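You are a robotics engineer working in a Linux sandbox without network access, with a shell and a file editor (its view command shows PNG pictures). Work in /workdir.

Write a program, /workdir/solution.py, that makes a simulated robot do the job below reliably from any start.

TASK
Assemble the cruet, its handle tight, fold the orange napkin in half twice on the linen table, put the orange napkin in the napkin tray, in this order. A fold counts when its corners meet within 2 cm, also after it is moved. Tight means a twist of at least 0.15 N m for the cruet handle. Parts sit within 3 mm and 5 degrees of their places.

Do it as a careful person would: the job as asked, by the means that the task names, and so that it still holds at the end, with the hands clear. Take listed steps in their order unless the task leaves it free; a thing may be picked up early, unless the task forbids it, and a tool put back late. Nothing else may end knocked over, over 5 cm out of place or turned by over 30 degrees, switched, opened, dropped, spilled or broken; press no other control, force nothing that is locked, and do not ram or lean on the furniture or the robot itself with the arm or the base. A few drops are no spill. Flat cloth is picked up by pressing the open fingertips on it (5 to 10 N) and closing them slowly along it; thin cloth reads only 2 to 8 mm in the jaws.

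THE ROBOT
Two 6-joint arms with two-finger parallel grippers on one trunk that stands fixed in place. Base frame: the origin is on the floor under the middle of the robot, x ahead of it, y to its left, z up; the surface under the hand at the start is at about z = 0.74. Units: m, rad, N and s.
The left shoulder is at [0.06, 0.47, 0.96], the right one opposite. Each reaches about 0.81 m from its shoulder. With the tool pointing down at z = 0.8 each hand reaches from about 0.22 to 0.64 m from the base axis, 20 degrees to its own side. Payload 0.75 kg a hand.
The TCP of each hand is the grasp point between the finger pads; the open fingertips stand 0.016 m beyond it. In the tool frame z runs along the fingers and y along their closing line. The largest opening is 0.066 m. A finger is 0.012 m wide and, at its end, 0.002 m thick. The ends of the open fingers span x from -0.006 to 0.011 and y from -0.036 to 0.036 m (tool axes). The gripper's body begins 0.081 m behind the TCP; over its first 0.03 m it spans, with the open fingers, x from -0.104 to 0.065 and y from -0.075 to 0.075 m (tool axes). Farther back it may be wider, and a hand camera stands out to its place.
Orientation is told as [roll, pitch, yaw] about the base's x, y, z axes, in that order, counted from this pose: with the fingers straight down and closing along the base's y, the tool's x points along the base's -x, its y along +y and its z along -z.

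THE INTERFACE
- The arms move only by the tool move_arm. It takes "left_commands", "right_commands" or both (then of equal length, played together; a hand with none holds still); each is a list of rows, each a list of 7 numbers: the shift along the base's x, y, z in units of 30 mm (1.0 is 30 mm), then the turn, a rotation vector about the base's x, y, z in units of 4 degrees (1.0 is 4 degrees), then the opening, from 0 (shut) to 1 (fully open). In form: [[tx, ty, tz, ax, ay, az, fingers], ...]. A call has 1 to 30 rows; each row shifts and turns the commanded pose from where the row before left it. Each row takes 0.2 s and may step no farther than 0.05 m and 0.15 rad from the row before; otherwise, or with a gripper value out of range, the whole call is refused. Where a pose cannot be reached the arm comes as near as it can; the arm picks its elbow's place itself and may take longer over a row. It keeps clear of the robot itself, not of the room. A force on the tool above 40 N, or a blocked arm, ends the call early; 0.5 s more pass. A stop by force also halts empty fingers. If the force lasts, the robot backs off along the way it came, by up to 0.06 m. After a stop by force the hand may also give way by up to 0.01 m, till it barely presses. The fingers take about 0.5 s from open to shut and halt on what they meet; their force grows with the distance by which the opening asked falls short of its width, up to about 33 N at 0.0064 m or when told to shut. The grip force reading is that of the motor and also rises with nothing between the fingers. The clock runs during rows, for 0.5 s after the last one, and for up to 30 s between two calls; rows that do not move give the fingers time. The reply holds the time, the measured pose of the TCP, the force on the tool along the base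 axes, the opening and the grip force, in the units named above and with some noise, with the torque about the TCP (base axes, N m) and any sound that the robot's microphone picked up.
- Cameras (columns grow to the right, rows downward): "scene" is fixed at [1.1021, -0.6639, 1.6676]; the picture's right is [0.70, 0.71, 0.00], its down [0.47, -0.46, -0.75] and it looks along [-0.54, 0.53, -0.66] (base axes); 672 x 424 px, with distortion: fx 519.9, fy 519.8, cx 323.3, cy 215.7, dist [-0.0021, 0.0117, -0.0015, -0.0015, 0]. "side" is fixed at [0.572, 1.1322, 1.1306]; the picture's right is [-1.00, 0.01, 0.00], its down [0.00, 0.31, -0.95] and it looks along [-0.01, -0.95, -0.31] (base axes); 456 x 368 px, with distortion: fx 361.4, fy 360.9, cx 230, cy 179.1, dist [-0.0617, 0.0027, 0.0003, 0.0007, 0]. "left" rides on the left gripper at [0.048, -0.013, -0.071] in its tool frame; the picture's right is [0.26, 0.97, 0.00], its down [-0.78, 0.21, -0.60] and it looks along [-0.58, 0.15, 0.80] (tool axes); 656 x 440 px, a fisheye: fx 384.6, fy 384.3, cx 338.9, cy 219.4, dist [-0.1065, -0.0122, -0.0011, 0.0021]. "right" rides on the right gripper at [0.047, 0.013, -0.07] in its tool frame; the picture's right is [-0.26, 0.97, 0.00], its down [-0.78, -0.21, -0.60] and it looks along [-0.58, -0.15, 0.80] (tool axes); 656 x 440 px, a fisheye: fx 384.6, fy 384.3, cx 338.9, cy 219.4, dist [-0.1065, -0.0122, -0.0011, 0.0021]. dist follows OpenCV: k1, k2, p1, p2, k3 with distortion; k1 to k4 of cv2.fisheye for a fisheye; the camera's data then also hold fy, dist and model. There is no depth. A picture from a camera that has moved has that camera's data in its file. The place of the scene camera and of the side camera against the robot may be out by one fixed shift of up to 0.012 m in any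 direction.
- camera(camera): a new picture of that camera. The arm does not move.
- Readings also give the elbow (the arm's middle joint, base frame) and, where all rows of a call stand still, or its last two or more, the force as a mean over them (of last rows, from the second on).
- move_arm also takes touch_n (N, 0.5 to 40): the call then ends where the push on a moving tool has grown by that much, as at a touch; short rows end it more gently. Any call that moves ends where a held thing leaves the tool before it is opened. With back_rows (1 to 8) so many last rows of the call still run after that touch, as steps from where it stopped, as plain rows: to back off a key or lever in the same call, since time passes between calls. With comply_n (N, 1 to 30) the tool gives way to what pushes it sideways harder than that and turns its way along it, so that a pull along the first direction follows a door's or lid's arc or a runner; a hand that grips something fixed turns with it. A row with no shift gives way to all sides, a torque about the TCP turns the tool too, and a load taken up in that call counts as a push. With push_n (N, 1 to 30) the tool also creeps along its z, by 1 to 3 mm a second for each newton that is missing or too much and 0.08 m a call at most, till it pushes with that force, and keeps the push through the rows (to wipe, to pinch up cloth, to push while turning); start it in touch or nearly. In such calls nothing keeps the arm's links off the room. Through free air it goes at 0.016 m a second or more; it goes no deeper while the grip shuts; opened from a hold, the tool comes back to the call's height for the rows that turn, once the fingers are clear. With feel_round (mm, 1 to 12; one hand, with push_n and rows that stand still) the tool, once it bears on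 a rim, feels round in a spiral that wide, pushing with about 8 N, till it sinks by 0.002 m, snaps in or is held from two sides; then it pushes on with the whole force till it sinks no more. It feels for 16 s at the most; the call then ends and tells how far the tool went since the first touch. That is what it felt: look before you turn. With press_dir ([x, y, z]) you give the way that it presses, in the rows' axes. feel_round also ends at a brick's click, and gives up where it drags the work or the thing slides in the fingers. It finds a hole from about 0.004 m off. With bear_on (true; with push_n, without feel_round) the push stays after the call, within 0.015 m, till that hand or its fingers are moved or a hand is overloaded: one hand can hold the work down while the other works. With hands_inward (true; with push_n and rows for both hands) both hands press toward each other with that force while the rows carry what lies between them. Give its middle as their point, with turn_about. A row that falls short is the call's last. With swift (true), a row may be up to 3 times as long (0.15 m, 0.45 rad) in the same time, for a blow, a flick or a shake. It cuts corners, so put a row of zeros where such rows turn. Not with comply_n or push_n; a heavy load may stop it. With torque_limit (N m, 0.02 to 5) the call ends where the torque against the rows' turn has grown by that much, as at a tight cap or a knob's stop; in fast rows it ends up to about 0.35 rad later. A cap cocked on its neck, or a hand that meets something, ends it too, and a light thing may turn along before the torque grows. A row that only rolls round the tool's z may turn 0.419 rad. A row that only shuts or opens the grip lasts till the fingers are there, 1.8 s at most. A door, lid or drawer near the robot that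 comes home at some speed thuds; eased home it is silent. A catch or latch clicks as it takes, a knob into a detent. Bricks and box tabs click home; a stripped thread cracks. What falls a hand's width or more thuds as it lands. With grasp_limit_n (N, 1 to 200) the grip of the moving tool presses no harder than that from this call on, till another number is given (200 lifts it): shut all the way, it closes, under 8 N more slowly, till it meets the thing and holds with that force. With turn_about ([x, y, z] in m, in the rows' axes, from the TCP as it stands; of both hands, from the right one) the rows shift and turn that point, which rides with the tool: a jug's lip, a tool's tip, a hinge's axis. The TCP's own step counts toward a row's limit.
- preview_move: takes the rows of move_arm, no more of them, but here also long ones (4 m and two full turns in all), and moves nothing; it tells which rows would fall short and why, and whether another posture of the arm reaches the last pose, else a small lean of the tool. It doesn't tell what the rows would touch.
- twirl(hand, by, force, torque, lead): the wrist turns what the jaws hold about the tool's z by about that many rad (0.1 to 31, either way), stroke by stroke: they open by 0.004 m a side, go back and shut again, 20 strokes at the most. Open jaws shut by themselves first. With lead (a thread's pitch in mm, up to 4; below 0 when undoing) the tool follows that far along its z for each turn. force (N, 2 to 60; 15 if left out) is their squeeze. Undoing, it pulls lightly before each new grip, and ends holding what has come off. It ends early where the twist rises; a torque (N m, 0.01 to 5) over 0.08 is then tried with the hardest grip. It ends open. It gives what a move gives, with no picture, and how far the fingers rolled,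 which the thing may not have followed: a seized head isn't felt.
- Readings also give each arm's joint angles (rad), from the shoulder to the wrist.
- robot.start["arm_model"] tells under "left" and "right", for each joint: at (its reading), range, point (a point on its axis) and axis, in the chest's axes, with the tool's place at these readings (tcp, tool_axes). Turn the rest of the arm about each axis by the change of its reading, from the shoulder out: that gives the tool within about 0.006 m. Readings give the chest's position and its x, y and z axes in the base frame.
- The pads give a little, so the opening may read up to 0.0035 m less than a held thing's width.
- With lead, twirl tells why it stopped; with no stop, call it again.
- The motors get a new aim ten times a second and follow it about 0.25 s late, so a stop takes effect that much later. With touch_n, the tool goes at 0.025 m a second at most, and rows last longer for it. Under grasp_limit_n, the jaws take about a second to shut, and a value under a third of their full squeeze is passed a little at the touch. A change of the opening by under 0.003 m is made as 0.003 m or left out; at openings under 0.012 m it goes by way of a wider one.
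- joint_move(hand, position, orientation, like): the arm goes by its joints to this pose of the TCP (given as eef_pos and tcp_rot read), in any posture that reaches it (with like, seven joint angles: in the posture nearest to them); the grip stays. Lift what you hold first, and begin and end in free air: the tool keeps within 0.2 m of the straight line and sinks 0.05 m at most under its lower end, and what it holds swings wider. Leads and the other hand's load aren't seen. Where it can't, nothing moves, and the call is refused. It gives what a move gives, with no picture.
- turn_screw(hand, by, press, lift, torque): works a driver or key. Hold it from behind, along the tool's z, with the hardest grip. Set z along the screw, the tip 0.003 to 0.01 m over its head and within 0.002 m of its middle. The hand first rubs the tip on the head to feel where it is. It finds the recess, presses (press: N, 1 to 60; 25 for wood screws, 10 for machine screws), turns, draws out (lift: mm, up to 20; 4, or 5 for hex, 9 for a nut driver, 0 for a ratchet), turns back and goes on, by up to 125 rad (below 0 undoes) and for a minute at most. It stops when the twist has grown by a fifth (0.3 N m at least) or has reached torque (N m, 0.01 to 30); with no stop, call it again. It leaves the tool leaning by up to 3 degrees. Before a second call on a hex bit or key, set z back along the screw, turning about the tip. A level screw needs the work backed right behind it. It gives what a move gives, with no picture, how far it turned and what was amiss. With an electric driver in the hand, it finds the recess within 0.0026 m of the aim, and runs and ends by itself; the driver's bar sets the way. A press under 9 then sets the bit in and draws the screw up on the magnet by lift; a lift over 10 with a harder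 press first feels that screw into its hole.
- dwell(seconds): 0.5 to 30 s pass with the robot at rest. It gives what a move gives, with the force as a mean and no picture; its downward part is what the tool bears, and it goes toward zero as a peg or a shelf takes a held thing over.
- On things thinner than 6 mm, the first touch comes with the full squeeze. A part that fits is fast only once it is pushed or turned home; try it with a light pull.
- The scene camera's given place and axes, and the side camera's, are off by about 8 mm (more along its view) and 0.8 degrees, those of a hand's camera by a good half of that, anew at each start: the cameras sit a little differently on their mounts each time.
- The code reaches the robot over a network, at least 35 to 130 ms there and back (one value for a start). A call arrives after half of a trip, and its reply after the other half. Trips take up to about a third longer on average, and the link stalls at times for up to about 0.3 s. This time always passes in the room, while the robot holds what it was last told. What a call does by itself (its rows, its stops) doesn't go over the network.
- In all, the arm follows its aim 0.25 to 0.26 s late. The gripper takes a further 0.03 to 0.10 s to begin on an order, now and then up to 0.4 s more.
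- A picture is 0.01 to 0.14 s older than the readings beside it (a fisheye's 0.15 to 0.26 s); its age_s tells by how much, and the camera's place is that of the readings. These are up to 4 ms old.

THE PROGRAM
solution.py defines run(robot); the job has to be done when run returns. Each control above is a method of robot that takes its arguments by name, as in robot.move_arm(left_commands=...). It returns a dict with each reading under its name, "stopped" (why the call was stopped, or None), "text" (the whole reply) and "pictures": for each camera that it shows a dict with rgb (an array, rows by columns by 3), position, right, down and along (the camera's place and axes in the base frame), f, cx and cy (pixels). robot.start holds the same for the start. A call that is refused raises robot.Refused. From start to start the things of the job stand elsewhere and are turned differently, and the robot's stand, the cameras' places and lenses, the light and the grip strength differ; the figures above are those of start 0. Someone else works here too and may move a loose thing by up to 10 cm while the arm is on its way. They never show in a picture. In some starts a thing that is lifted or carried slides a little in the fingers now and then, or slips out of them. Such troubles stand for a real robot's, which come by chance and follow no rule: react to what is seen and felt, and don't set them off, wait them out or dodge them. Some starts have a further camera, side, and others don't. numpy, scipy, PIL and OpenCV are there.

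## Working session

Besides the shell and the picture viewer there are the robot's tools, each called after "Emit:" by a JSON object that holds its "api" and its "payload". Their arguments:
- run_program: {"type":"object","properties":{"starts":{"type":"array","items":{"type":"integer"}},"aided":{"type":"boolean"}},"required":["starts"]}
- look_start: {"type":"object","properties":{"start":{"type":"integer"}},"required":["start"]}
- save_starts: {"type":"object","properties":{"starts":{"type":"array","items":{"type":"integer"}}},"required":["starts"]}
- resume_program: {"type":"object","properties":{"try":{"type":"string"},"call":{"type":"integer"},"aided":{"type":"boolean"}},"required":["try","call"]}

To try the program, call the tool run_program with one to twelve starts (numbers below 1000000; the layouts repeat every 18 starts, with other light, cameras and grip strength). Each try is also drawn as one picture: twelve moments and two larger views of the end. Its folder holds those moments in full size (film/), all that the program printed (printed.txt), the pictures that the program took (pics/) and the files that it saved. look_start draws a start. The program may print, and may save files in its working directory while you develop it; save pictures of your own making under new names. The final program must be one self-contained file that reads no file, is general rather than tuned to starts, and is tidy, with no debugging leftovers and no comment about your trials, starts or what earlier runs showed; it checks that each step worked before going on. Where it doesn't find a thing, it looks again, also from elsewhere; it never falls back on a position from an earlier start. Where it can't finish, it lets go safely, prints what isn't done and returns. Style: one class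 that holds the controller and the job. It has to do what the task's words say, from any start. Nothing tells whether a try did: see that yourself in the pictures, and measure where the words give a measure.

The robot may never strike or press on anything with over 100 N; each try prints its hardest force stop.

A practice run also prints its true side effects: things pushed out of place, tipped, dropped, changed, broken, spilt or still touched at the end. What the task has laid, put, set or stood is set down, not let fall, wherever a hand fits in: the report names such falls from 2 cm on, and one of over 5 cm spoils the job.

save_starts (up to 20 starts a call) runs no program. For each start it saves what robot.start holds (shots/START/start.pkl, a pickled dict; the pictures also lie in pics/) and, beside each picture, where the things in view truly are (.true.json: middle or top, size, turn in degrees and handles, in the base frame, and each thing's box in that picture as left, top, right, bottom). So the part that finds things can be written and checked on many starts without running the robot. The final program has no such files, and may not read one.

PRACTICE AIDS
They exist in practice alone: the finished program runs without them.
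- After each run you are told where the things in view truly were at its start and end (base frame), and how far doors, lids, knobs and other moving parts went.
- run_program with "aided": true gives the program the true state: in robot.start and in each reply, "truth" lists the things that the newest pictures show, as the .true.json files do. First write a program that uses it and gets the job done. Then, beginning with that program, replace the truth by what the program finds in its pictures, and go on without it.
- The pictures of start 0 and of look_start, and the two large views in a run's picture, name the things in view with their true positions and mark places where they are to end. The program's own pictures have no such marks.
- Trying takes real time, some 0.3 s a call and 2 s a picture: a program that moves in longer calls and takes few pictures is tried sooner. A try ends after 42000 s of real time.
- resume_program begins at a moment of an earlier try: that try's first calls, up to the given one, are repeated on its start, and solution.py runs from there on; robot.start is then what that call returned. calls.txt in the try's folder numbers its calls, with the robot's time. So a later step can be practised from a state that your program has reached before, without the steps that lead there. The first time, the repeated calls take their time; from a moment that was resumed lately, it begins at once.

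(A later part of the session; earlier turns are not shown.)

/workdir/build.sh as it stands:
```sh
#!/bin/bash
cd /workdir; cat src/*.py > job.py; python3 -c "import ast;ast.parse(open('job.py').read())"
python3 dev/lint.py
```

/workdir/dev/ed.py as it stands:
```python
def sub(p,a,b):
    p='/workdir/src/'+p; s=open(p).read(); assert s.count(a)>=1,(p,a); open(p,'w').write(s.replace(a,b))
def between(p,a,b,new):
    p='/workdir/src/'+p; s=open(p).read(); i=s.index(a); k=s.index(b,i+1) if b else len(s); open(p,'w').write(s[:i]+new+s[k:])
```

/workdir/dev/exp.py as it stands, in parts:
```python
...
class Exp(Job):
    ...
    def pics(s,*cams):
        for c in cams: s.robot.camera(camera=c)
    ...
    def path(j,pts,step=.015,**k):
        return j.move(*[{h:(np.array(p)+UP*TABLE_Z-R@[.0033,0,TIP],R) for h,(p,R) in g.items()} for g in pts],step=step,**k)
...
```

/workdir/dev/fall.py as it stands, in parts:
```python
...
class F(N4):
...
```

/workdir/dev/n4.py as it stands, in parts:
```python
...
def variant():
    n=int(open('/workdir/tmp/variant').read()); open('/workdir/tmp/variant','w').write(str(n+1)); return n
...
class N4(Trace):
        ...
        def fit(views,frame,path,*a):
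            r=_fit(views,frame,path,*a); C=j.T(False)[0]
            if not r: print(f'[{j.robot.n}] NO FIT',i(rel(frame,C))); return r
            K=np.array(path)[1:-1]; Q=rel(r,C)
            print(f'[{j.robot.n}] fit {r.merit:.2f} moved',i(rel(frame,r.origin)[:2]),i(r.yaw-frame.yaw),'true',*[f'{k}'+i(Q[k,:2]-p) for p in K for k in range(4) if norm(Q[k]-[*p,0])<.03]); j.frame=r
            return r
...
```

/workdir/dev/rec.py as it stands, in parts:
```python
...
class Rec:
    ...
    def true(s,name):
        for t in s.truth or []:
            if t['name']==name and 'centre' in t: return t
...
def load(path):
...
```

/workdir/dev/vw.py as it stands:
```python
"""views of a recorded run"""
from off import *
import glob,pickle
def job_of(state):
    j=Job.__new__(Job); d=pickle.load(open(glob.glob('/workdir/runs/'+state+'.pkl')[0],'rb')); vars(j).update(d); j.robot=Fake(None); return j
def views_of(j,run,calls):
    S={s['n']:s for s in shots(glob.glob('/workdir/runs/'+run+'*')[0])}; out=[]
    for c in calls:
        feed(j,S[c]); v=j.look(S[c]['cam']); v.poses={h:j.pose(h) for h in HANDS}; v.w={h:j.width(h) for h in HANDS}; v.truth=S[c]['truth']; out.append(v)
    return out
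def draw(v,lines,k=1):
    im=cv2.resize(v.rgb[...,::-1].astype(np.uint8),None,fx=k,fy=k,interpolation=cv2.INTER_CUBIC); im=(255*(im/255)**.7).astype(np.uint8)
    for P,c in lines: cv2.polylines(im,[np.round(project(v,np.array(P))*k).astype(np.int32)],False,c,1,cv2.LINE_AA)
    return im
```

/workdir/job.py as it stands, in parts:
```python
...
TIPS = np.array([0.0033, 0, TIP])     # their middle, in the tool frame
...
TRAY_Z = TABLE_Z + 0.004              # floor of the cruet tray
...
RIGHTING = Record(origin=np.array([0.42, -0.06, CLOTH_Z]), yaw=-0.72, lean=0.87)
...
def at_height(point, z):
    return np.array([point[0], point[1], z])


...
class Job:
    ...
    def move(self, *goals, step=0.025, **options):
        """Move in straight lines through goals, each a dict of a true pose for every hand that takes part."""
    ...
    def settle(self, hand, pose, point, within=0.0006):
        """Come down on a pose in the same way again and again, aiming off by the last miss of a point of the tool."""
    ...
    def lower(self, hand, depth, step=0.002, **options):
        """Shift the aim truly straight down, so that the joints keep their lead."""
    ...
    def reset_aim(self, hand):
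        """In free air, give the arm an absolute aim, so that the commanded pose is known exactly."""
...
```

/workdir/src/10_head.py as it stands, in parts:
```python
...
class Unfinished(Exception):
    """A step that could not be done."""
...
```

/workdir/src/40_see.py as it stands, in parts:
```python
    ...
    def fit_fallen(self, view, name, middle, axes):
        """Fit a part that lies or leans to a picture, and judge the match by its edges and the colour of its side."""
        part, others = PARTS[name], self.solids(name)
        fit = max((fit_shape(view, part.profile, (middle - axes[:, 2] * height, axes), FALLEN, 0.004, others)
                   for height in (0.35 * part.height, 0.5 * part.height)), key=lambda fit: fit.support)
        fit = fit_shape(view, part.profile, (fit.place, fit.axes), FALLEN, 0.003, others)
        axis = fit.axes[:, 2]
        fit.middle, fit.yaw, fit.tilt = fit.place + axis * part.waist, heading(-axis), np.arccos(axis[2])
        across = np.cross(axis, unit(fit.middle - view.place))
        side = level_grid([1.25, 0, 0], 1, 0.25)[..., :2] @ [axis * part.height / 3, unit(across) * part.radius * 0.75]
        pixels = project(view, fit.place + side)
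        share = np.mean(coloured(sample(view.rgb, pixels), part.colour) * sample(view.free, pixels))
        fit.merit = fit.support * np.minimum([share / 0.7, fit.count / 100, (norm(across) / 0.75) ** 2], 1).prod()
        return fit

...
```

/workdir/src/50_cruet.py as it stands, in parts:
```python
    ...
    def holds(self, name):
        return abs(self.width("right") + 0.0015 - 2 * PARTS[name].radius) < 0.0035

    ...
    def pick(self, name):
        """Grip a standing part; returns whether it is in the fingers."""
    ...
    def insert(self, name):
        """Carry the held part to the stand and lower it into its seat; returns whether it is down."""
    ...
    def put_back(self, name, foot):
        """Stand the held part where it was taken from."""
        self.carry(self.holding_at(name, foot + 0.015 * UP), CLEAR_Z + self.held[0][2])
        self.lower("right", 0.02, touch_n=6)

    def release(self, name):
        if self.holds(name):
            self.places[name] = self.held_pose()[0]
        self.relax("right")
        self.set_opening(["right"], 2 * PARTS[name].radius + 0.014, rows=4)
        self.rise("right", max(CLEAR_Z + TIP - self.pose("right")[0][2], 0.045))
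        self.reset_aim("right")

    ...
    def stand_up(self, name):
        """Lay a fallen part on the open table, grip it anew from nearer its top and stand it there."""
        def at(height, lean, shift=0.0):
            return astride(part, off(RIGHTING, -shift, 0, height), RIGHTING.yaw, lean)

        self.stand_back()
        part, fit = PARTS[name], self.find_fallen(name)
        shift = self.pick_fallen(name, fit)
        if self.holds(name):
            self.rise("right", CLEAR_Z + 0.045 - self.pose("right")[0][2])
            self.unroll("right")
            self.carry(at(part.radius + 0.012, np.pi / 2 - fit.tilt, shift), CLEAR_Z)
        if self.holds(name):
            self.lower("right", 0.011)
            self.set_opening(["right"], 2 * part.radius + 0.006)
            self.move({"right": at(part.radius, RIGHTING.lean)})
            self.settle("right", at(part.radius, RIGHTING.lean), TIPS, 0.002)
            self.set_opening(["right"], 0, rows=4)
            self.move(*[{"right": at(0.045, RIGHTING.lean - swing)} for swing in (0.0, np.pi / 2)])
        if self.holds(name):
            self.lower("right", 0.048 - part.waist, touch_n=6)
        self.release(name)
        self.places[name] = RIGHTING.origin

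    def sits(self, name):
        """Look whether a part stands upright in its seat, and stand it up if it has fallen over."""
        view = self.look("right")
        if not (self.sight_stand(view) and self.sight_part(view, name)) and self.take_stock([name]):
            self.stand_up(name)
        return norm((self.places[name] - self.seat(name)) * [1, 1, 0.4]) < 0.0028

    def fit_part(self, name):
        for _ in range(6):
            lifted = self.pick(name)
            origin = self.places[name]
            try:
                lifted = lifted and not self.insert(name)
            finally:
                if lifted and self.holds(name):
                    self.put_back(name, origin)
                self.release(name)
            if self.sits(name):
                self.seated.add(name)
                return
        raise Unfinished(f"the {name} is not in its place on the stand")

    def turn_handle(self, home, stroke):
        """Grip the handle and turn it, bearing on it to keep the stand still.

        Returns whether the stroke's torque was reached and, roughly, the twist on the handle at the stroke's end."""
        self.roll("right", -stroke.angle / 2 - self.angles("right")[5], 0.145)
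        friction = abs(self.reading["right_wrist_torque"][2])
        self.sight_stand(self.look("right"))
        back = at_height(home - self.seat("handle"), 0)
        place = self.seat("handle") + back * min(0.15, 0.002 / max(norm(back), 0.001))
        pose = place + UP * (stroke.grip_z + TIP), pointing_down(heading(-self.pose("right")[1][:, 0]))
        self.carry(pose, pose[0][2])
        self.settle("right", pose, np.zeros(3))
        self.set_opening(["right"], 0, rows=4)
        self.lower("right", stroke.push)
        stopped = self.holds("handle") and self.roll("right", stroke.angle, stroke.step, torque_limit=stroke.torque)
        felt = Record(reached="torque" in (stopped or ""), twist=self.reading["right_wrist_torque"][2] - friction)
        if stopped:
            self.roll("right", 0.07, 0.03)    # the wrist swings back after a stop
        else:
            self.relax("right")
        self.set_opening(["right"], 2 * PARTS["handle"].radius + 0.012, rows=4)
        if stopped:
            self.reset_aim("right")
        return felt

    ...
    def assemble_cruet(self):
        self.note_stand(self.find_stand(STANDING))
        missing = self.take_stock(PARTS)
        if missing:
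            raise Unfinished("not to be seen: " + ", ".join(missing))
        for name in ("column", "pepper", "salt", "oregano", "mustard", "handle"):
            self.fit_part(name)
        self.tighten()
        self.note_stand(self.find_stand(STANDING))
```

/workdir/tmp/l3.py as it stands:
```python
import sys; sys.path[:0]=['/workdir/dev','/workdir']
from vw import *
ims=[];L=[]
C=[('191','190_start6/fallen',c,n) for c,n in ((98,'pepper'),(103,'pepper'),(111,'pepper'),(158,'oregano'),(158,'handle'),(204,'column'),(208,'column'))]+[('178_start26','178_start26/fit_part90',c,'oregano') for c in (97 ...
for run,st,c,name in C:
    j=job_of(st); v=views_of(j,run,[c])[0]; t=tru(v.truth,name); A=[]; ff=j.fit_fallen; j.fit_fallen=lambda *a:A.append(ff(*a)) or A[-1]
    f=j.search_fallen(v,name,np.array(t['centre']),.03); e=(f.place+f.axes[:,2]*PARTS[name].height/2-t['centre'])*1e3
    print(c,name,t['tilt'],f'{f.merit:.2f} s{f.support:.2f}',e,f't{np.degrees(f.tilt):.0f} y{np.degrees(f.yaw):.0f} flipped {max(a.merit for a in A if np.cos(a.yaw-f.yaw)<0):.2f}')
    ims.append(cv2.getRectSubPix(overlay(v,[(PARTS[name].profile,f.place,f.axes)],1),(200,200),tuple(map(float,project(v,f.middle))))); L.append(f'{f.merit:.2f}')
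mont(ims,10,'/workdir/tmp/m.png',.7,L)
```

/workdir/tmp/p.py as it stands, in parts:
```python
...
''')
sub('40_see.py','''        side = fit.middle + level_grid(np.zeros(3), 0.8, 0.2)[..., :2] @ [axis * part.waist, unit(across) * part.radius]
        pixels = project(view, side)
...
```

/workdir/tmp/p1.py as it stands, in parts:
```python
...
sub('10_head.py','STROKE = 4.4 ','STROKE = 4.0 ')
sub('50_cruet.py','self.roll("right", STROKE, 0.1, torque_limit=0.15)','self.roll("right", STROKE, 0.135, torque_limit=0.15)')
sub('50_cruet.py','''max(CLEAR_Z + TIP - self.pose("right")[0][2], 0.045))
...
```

```bash
cd /workdir; python3 - <<'E'
import sys; sys.path[:0]=['/workdir/dev']
from ed import *
sub('40_see.py','for height in (0.35 * part.height, 0.5 * part.height))','for height in np.linspace(0.3, 0.56, 3) * part.height)')
E
./build.sh; python3 tmp/l3.py | cut -c1-22 | tr '\n' '|'
```

```text
98 pepper 91 0.73 s0.7|103 pepper 91 0.72 s0.|111 pepper 91 0.75 s0.|158 oregano 63 0.80 s0|158 handle 74 0.61 s0.|204 column 90 0.93 s0.|208 column 90 0.95 s0.|97 oregano 62 0.86 s0.|102 oregano 62 0.81 s0|78 salt 90 0.88 s0.88 |
```

Emit:
{"api": "resume_program", "payload": {"try": "190_start6", "call": 74, "aided": true}}

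```text
start 6: the program ran to its end; ended at 570 s after 173 calls; force stops 0; side effects: none; picture: runs/194_start6/film.png
truly, at the start (base frame, m): salt pot middle [0.355, -0.272, 0.775], turned -90.0 degrees; pepper pot middle [0.355, -0.342, 0.775], turned -90.0 degrees; oregano pot middle [0.433, -0.45, 0.775], turned -90.0 degrees; mustard pot middle [0.352, -0.418, 0.775], turned -90.0 degrees; cruet column middle [0.5, -0.45, 0.771], turned -90.0 degrees; cruet handle middle [0.55, -0.42, 0.764], turned -90.0 degrees; orange napkin middle [0.513, -0.011, 0.741], its own corners [[0.324, 0.155, 0.741], [0.35, -0.2, 0.741], [0.7, -0.173, 0.741], [0.675, 0.173, 0.741]], 98% lying open; linen table top [0.545, -0.02, 0.74], turned -90.0 degrees; napkin tray top [0.445, 0.32, 0.745], turned -90.0 degrees; cruet tray middle [0.445, -0.36, 0.746], turned -90.0 degrees; cruet stand middle [0.489, -0.324, 0.783], turned -90.0 degrees; napkin tray middle [0.445, 0.32, 0.755], turned -90.0 degrees
truly, at the end (base frame, m): salt pot middle [0.355, -0.272, 0.775], turned -90.0 degrees; pepper pot middle [0.563, -0.582, 0.771], turned -59.0 degrees; oregano pot middle [0.49, -0.58, 0.771], turned 63.0 degrees; mustard pot middle [0.352, -0.418, 0.775], turned -90.0 degrees; cruet column middle [0.414, -0.057, 0.768], turned -18.0 degrees; cruet handle middle [0.51, -0.332, 0.776], turned -49.0 degrees; orange napkin middle [0.506, -0.01, 0.742], its own corners [[0.32, 0.153, 0.741], [0.34, -0.177, 0.741], [0.683, -0.18, 0.741], [0.67, 0.171, 0.741]], 94% lying open; linen table top [0.545, -0.02, 0.74], turned -90.0 degrees; napkin tray top [0.445, 0.32, 0.745], turned -90.0 degrees; cruet stand middle [0.489, -0.324, 0.783], turned -90.0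 degrees; napkin tray middle [0.445, 0.32, 0.755], turned -90.0 degrees; cruet tray middle [0.445, -0.36, 0.746], turned -90.0 degrees
```

Emit:
{"api": "resume_program", "payload": {"try": "190_start5", "call": 70, "aided": true}}

```text
start 5: the program ran to its end; ended at 399 s after 107 calls; force stops 0; side effects: none; picture: runs/195_start5/film.png
truly, at the start (base frame, m): salt pot middle [0.355, -0.272, 0.775], turned -90.0 degrees; pepper pot middle [0.355, -0.342, 0.775], turned -90.0 degrees; oregano pot middle [0.433, -0.45, 0.775], turned -90.0 degrees; mustard pot middle [0.352, -0.418, 0.775], turned -90.0 degrees; cruet column middle [0.5, -0.45, 0.771], turned -90.0 degrees; cruet handle middle [0.55, -0.42, 0.764], turned -90.0 degrees; orange napkin middle [0.481, -0.031, 0.741], its own corners [[0.296, 0.14, 0.741], [0.313, -0.215, 0.741], [0.664, -0.198, 0.741], [0.648, 0.149, 0.741]], 98% lying open; linen table top [0.545, -0.02, 0.74], turned -90.0 degrees; napkin tray top [0.445, 0.32, 0.745], turned -90.0 degrees; cruet stand middle [0.489, -0.324, 0.783], turned -90.0 degrees; cruet tray middle [0.445, -0.36, 0.746], turned -90.0 degrees
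truly, at the end (base frame, m): salt pot middle [0.355, -0.272, 0.775], turned -90.0 degrees; pepper pot middle [0.352, -0.338, 0.775], turned -89.0 degrees; oregano pot middle [0.38, -0.388, 0.762], turned -134.0 degrees; mustard pot middle [0.352, -0.419, 0.775], turned -89.0 degrees; cruet column middle [0.49, -0.416, 0.771], turned -117.0 degrees; cruet handle middle [0.562, -0.577, 0.76], turned -123.0 degrees; orange napkin middle [0.482, -0.031, 0.741], its own corners [[0.297, 0.14, 0.741], [0.315, -0.213, 0.741], [0.664, -0.198, 0.741], [0.648, 0.149, 0.741]], 97% lying open; linen table top [0.545, -0.02, 0.74], turned -90.0 degrees; napkin tray top [0.445, 0.32, 0.745], turned -90.0 degrees; cruet tray middle [0.445, -0.36, 0.746], turned -90.0 degrees; cruet stand middle [0.489, -0.324, 0.783], turned -90.0 degrees; napkin tray middle [0.445, 0.32, 0.755], turned -90.0 degrees
```

```bash
cd /workdir; cut -c1-130 runs/19[45]*/out.txt | grep -v "put_back\| pick " | sed 's/659,//;s/\.0\b//g;s/(right hand): the force on the tool//;s/by as much.*//'
```

```text
[98] close 0.58 [408,-125,759] tilt91 yaw-136 true[407,-124,761] tilt91
[103] opening w[412] [403,-130,749] true[408,-123,761] tilt91
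[110] opening w[480] [417,-61,747] true[411,-54,761] tilt91
[115] opening w[410] [427,-65,754] true[412,-53,761] tilt91
  !! [116] pepper pot (410 -56 770) -> (417 -60 794) -60 tilt 2
[121] opening w[560] [414,-55,754] true[418,-58,772] tilt0
[124] STOOD pepper true[418,-58,772] tilt0
  ** [132] stopped in row 11  changed 
[159] close 0.64 [477,-362,786] tilt61 yaw161 true[475,-361,786] tilt63
[164] opening w[357] [459,-354,768] true[476,-360,786] tilt63
  !! [167] oregano pot (433 -358 884) -> (415 -59 761) 47 tilt 92
[171] opening w[427] [437,-78,747] true[417,-58,759] tilt90
[176] opening w[356] [429,-65,751] true[419,-56,759] tilt91
  !! [177] oregano pot (415 -59 761) -> (421 -60 787) 63 tilt 1
  ** [178] stopped in row 13  changed 
[182] opening w[505] [415,-54,761] true[420,-58,772] tilt0
[185] STOOD oregano true[420,-58,772] tilt0
  ** [193] stopped in row 10  changed 
[220] close 0.79 [613,-367,748] tilt92 yaw162 true[611,-367,750] tilt90
  ** [222] stopped in row 17  changed 
[225] opening w[185] [607,-368,743] true[611,-370,750] tilt90
[232] opening w[265] [415,-58,754] true[408,-53,750] tilt90
[238] opening w[186] [424,-62,749] true[411,-50,750] tilt90
  !! [239] cruet column (408 -53 750) -> (416 -55 810) -18 tilt 179
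[244] opening w[346] [416,-56,781] true[414,-57,768] tilt180
[247] STOOD column true[414,-57,768] tilt180
[93] close 0.34 [524,-462,755] tilt90 yaw-16 true[525,-453,757] tilt93
[97] close 0.35 [528,-461,774] tilt64 yaw-1 true[525,-453,757] tilt93
[101] close 0.70 [526,-455,755] tilt90 yaw-13 true[525,-453,757] tilt93
[105] close 0.71 [525,-455,756] tilt89 yaw-13 true[525,-453,757] tilt93
[110] opening w[246] [517,-454,748] true[525,-453,757] tilt93
[117] opening w[316] [416,-60,744] true[418,-66,753] tilt90
  !! [119] cruet handle (420 -63 763) -> (421 -64 753) -129 tilt 88
[124] opening w[246] [425,-65,746] true[422,-64,753] tilt90
  !! [125] cruet handle (421 -64 753) -> (419 -61 779) -123 tilt 3
  ** [126] stopped in row 12  changed 
[130] opening w[386] [413,-59,768] true[418,-59,761] tilt0
[133] STOOD handle true[418,-59,761] tilt0
  ** [141] stopped in row 11  changed 
[168] close 0.61 [381,-389,763] tilt89 yaw134 true[381,-387,762] tilt90
  ** [170] stopped in row 12  changed 
[174] opening w[515] [363,-370,782] true[380,-388,762] tilt90
[177] STOOD oregano true[380,-388,762] tilt90
```

```bash
cd /workdir; python3 - <<'E'
import sys,glob; sys.path[:0]=['/workdir/dev']
from rec import *
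for r in ('194','195'):
  p=None
  for name,kw,x in load(glob.glob(f'/workdir/runs/{r}*')[0]):
    t=[t for t in x.get('truth') or [] if t['name']=='orange napkin' and 'own_corners' in t]
    if t:
        C=np.array(t[0]['own_corners'])
        if p is not None and abs(C-p).max()>.0015: print(r,x['n'],name,((C-p)[:,:2]*1e3).round().astype(int).tolist(),t[0]['top_z'],x.get('right_wrist_force'))
        p=C
E
rm tmp/m.png; python3 tmp/cr.py 2>&1 | head -0; head -8 tmp/cr.py
```

```text
194 236 move_arm [[0, 0], [1, 2], [0, 0], [0, 0]] 0.754 [-6.5, -15.6, 5.2]
194 239 move_arm [[-4, -2], [-10, 22], [-17, -7], [-5, -2]] 0.766 [-13.1, -9.1, 2.9]
194 242 move_arm [[0, 0], [-1, -2], [0, 0], [0, 0]] 0.766 [7.6, 5.7, -5.5]
import sys,glob,cv2; sys.path[:0]=['/workdir/dev']
from rec import *; from mont import mont
# cr.py n scale cam x0,y0,x1,y1 run.. : crops of the last n pictures of a camera
ims=[];L=[]; n=int(sys.argv[1]); x0,y0,x1,y1=map(int,sys.argv[4].split(','))
for r in sys.argv[5:]:
    for s in [s for s in shots(glob.glob('/workdir/runs/'+r+'*')[0]) if s['cam'][0] in sys.argv[3]][-n:]:
        ims.append(s['pic']['rgb'][y0:y1,x0:x1,::-1].copy()); L.append(f"{r} {s['n']}")
import os
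```

```bash
cd /workdir; cat > tmp/p.py <<'E'
import sys; sys.path[:0]=['/workdir/dev']
from ed import *
sub('50_cruet.py','''            self.move({"right": at(part.radius, RIGHTING.lean)})
            self.settle("right", at(part.radius, RIGHTING.lean), TIPS, 0.002)
''','''            pose = at(part.radius + 0.003, RIGHTING.lean)
            self.move({"right": pose})
            self.settle("right", pose, TIPS, 0.002)
''')
sub('50_cruet.py','''        if self.holds(name):
            self.lower("right", 0.048 - part.waist, touch_n=6)
        self.release(name)
        self.places[name] = RIGHTING.origin
''','''        upright = self.holds(name)
        if upright:
            self.lower("right", 0.048 - part.waist, touch_n=6)
        self.release(name)
        self.places[name] = RIGHTING.origin if upright else at_height(fit.middle, TRAY_Z)
''')
between('50_cruet.py','    def fit_part(','    def turn_handle(','''    def fit_part(self, name):
        """Make one try at seating a part; returns whether it sits."""
        lifted = self.pick(name)
        origin = self.places[name]
        try:
            lifted = lifted and not self.insert(name)
        finally:
            if lifted and self.holds(name):
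                self.put_back(name, origin)
            self.release(name)
        return self.sits(name)

    def fit_parts(self, *names):
        """Seat parts in turn; one that will not go is tried again when the others are out of its way."""
        for name in 2 * names:
            if name not in self.seated and any(self.fit_part(name) for _ in range(4)):
                self.seated.add(name)
        if not self.seated.issuperset(names):
            raise Unfinished(f"the {' and the '.join(sorted(set(names) - self.seated))} could not be seated")

''')
sub('50_cruet.py','''        for name in ("column", "pepper", "salt", "oregano", "mustard", "handle"):
            self.fit_part(name)
''','''        self.fit_parts("column")
        self.fit_parts("pepper", "salt", "oregano", "mustard")
        self.fit_parts("handle")
''')
E
python3 tmp/p.py; ./build.sh; ls runs/154_start22/*.pkl | xargs -n1 basename | tr '\n' ' '; sed -n '76,79p' runs/154_start22/calls.txt | cut -c1-100; cat > solution.py <<'E'
import sys; sys.path[:0]=['/workdir/dev']
from fall import *
def run(robot):
    st,n=(('154_start22/fit_part7*','salt'),('178_start26/fit_part90','oregano'))[variant()]
    j=F(robot,st); j.reading=robot.start; j.handled.add(n); j.arms['right'].opening=0; j.reset_aim('right'); j.release(n); j.sits(n)
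    j.fit_parts(n); j.pics('scene'); print(j.robot.true('orange napkin'))
E
echo 0 > tmp/variant
```

```text
fit_part30.pkl fit_part50.pkl fit_part71.pkl log.pkl 76 111.3 s move_arm
77 114.1 s move_arm
78 114.4 s camera
79 115.3 s move_arm
```

Emit:
{"api": "resume_program", "payload": {"try": "154_start22", "call": 77, "aided": true}}

```text
start 22: the program crashed; ended at 2270 s after 671 calls; force stops 0; side effects: none; picture: runs/196_start22/film.png
truly, at the start (base frame, m): salt pot middle [0.355, -0.272, 0.775], turned -90.0 degrees; pepper pot middle [0.355, -0.342, 0.775], turned -90.0 degrees; oregano pot middle [0.433, -0.45, 0.775], turned -90.0 degrees; mustard pot middle [0.352, -0.418, 0.775], turned -90.0 degrees; cruet column middle [0.5, -0.45, 0.771], turned -90.0 degrees; cruet handle middle [0.55, -0.42, 0.764], turned -90.0 degrees; orange napkin middle [0.414, -0.021, 0.741], its own corners [[0.21, 0.126, 0.741], [0.27, -0.224, 0.741], [0.616, -0.164, 0.741], [0.558, 0.178, 0.741]], 98% lying open; linen table top [0.545, -0.02, 0.74], turned -90.0 degrees; napkin tray top [0.445, 0.32, 0.745], turned -90.0 degrees; cruet tray middle [0.445, -0.36, 0.746], turned -90.0 degrees; cruet stand middle [0.489, -0.324, 0.783], turned -90.0 degrees; napkin tray middle [0.445, 0.32, 0.755], turned -90.0 degrees
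truly, at the end (base frame, m): salt pot middle [0.467, -0.137, 0.756], turned 45.0 degrees; pepper pot middle [0.522, -0.291, 0.787], turned -110.0 degrees; oregano pot middle [0.433, -0.45, 0.775], turned -90.0 degrees; mustard pot middle [0.352, -0.418, 0.775], turned -90.0 degrees; cruet column middle [0.488, -0.323, 0.783], turned -99.0 degrees; cruet handle middle [0.55, -0.42, 0.764], turned -90.0 degrees; orange napkin middle [0.414, -0.021, 0.741], its own corners [[0.21, 0.126, 0.741], [0.27, -0.224, 0.741], [0.616, -0.164, 0.741], [0.558, 0.178, 0.741]], 98% lying open; linen table top [0.545, -0.02, 0.74], turned -90.0 degrees; napkin tray top [0.445, 0.32, 0.745], turned -90.0 degrees; napkin tray middle [0.445, 0.32, 0.755], turned -90.0 degrees; cruet stand middle [0.488, -0.323, 0.783], turned -90.0 degrees
Traceback (most recent call last):
  File "solution.py", line 6, in run
    j.fit_parts(n); j.pics('scene'); print(j.robot.true('orange napkin'))
    ~~~~~~~~~~~^^^
  File "/workdir/job.py", line 1327, in fit_parts
    raise Unfinished(f"the {' and the '.join(sorted(set(names) - self.seated))} could not be seated")
job.Unfinished: the salt could not be seated
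```

Emit:
{"api": "resume_program", "payload": {"try": "178_start26", "call": 96, "aided": true}}

```text
start 26: the program crashed; ended at 2653 s after 815 calls; force stops 0; side effects: none; picture: runs/197_start26/film.png
truly, at the start (base frame, m): salt pot middle [0.355, -0.272, 0.775], turned -90.0 degrees; pepper pot middle [0.355, -0.342, 0.775], turned -90.0 degrees; oregano pot middle [0.433, -0.45, 0.775], turned -90.0 degrees; mustard pot middle [0.352, -0.418, 0.775], turned -90.0 degrees; cruet column middle [0.5, -0.45, 0.771], turned -90.0 degrees; cruet handle middle [0.55, -0.42, 0.764], turned -90.0 degrees; orange napkin middle [0.472, -0.046, 0.741], its own corners [[0.296, 0.134, 0.741], [0.296, -0.222, 0.741], [0.647, -0.221, 0.741], [0.647, 0.125, 0.741]], 97% lying open; linen table top [0.545, -0.02, 0.74], turned -90.0 degrees; napkin tray top [0.445, 0.32, 0.745], turned -90.0 degrees; cruet stand middle [0.489, -0.324, 0.783], turned -90.0 degrees; cruet tray middle [0.445, -0.36, 0.746], turned -90.0 degrees; napkin tray middle [0.445, 0.32, 0.755], turned -90.0 degrees
truly, at the end (base frame, m): salt pot middle [0.519, -0.354, 0.787], turned -152.0 degrees; pepper pot middle [0.522, -0.289, 0.787], turned -107.0 degrees; oregano pot middle [0.36, -0.002, 0.759], turned 115.0 degrees; mustard pot middle [0.352, -0.418, 0.775], turned -90.0 degrees; cruet column middle [0.487, -0.322, 0.783], turned -97.0 degrees; cruet handle middle [0.55, -0.42, 0.764], turned -90.0 degrees; orange napkin middle [0.472, -0.046, 0.741], its own corners [[0.296, 0.134, 0.741], [0.296, -0.222, 0.741], [0.647, -0.221, 0.741], [0.647, 0.125, 0.741]], 97% lying open; linen table top [0.545, -0.02, 0.74], turned -90.0 degrees; napkin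 tray top [0.445, 0.32, 0.745], turned -90.0 degrees; napkin tray middle [0.445, 0.32, 0.755], turned -90.0 degrees; cruet stand middle [0.487, -0.321, 0.783], turned -91.0 degrees; cruet tray middle [0.445, -0.36, 0.746], turned -90.0 degrees
Traceback (most recent call last):
  File "solution.py", line 6, in run
    j.fit_parts(n); j.pics('scene'); print(j.robot.true('orange napkin'))
    ~~~~~~~~~~~^^^
  File "/workdir/job.py", line 1327, in fit_parts
    raise Unfinished(f"the {' and the '.join(sorted(set(names) - self.seated))} could not be seated")
job.Unfinished: the oregano could not be seated
```

```bash
cd /workdir; cut -c1-130 runs/19[67]*/out.txt | grep -v "put_back\|opening\|sight_held\|SAVED" | sed 's/659,//;s/\.0\b//g;s/(right hand): the force on the tool//;s/by as much.*//'
```

```text
[77-93] take_stock ->  
[76-93] sits salt -> False seen(-5.7 7.8 -1.8) true(-54.3 219.3 -22) tilt91
[95-111] take_stock ->  
[113-129] take_stock ->  
[131-147] take_stock ->  
[149-165] take_stock ->  
[93-165] pick salt -> False w0.0536 fit(509.3 -259.9 769.8) s0.45 n183 c0.00
[169-170] sits salt -> False seen(-69.9 233.8 -13.5) true(-54.3 219.3 -22) tilt91
[93-170] fit_part salt -> False 
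[172-188] take_stock ->  
[190-206] take_stock ->  
[208-224] take_stock ->  
[226-242] take_stock ->  
[170-242] pick salt -> False w0.0536 fit(515.2 -350 769.6) s0.45 n138 c0.00
[247-263] take_stock ->  
[246-263] sits salt -> False seen(-39.7 1.6 10.7) true(-54.3 219.3 -22) tilt91
[170-263] fit_part salt -> False 
[265-281] take_stock ->  
[283-299] take_stock ->  
[301-317] take_stock ->  
[319-335] take_stock ->  
[263-335] pick salt -> False w0.0536 fit(514.9 -349.9 769.6) s0.50 n139 c0.00
[340-356] take_stock ->  
[339-356] sits salt -> False seen(-7.9 0.3 0.8) true(-54.3 219.3 -22) tilt91
[263-356] fit_part salt -> False 
[358-374] take_stock ->  
[376-392] take_stock ->  
[394-410] take_stock ->  
[412-428] take_stock ->  
[356-428] pick salt -> False w0.0536 fit(504.1 -315.9 769.8) s0.59 n110 c0.00
[433-449] take_stock ->  
[432-449] sits salt -> False seen(-6.3 8.2 -2.1) true(-54.3 219.3 -22) tilt91
[356-449] fit_part salt -> False 
[451-467] take_stock ->  
[469-485] take_stock ->  
[487-503] take_stock ->  
[505-521] take_stock ->  
[449-521] pick salt -> False w0.0536 fit(515 -349.9 769.3) s0.51 n139 c0.00
[525-526] sits salt -> False seen(3.5 -6.7 -2.2) true(-54.3 219.3 -22) tilt91
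[449-526] fit_part salt -> False 
[530-546] take_stock ->  
[548-564] take_stock ->  
[566-582] take_stock ->  
[526-582] pick salt -> False w0.0536 fit(501.5 -335.8 770.5) s0.38 n132 c0.00
[587-603] take_stock ->  
[586-603] sits salt -> False seen(-6 7.4 -2.8) true(-54.3 219.3 -22) tilt91
[526-603] fit_part salt -> False 
[605-621] take_stock ->  
[623-639] take_stock ->  
[603-644] pick salt -> False w0 fit(441.4 -375.5 769.3) s0.38 n123 c0.00
[649-665] take_stock ->  
[648-665] sits salt -> False seen(-7.2 1.2 0.2) true(-54.3 219.3 -22) tilt91
[603-665] fit_part salt -> False 
[667-683] take_stock ->  
[685-701] take_stock ->  
[703-719] take_stock ->  
[721-737] take_stock ->  
[665-737] pick salt -> False w0.0544 fit(501.8 -336 770.1) s0.46 n132 c0.00
[741-742] sits salt -> False seen(2.8 -5.3 0.2) true(-54.3 219.3 -22) tilt91
[665-742] fit_part salt -> False 
[96-112] take_stock ->  
[136] close 0.51 [456,-284,760] tilt90 yaw-149 true[468,-284,786] tilt62
[141] close 0.69 [467,-283,786] tilt61 yaw-156 true[468,-284,786] tilt62
[146] close 0.58 [466,-283,783] tilt62 yaw-155 true[468,-284,786] tilt62
  ** [148] stopped in row 13  changed 
  ** [152] stopped in row 5 (right hand): the held thing left the tool; the commanded pose is now the measured one
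  !! [152] oregano pot (468 -284 786) -> (379 -45 759) -61 tilt 91
[161] STOOD oregano true[360,-2,759] tilt91
[95-161] sits oregano -> False seen(8.7 2.7 -14.8) true(-94.3 285.1 -24) tilt91
[163-179] take_stock ->  
[181-197] take_stock ->  
[199-215] take_stock ->  
[217-233] take_stock ->  
[161-233] pick oregano -> False w0.0591 fit(436.2 -242.1 771) s0.46 n201 c0.00
[238-254] take_stock ->  
[237-254] sits oregano -> False seen(3.5 -5.5 -3.7) true(-94.3 285.1 -24) tilt91
[161-254] fit_part oregano -> False 
[256-272] take_stock ->  
[274-290] take_stock ->  
[292-308] take_stock ->  
[310-326] take_stock ->  
[254-326] pick oregano -> False w0.0591 fit(434.9 -242.9 770.5) s0.38 n201 c0.00
[331-347] take_stock ->  
[330-347] sits oregano -> False seen(-91.5 256 -15.3) true(-94.3 285.1 -24) tilt91
[254-347] fit_part oregano -> False 
[349-365] take_stock ->  
[367-383] take_stock ->  
[385-401] take_stock ->  
[403-419] take_stock ->  
[347-419] pick oregano -> False w0.0591 fit(458.1 -252.2 770.7) s0.39 n204 c0.00
[424-440] take_stock ->  
[423-440] sits oregano -> False seen(-90.6 254.4 -15.8) true(-94.3 285.1 -24) tilt91
[347-440] fit_part oregano -> False 
[442-458] take_stock ->  
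[460-476] take_stock ->  
[478-494] take_stock ->  
[496-512] take_stock ->  
[440-512] pick oregano -> False w0.0591 fit(435.8 -242.1 771) s0.44 n201 c0.00
[517-533] take_stock ->  
[516-533] sits oregano -> False seen(3.5 -4.9 -3.8) true(-94.3 285.1 -24) tilt91
[440-533] fit_part oregano -> False 
[535-551] take_stock ->  
[553-569] take_stock ->  
[571-587] take_stock ->  
[589-605] take_stock ->  
[533-605] pick oregano -> False w0.0591 fit(436.3 -243.5 770.9) s0.40 n201 c0.00
[610-626] take_stock ->  
[609-626] sits oregano -> False seen(-91 256 -15.7) true(-94.3 285.1 -24) tilt91
[533-626] fit_part oregano -> False 
[628-644] take_stock ->  
[646-662] take_stock ->  
[664-680] take_stock ->  
[682-698] take_stock ->  
[626-698] pick oregano -> False w0.0591 fit(436.1 -243.3 771) s0.44 n201 c0.00
[703-719] take_stock ->  
[702-719] sits oregano -> False seen(3.7 -5.5 -3.4) true(-94.3 285.1 -24) tilt91
[626-719] fit_part oregano -> False 
[721-737] take_stock ->  
[739-755] take_stock ->  
[757-773] take_stock ->  
[775-791] take_stock ->  
[719-791] pick oregano -> False w0.0591 fit(437.2 -242.2 770.8) s0.45 n201 c0.00
[796-812] take_stock ->  
[795-812] sits oregano -> False seen(3.5 -5.5 -3.8) true(-94.3 285.1 -24) tilt91
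[719-812] fit_part oregano -> False 
[814-830] take_stock ->  
[832-848] take_stock ->  
[850-866] take_stock ->  
[868-884] take_stock ->  
[812-884] pick oregano -> False w0.0591 fit(455.5 -253.9 770.6) s0.36 n204 c0.00
[889-905] take_stock ->  
[888-905] sits oregano -> False seen(3.3 -5.7 -4.6) true(-94.3 285.1 -24) tilt91
[812-905] fit_part oregano -> False 
```

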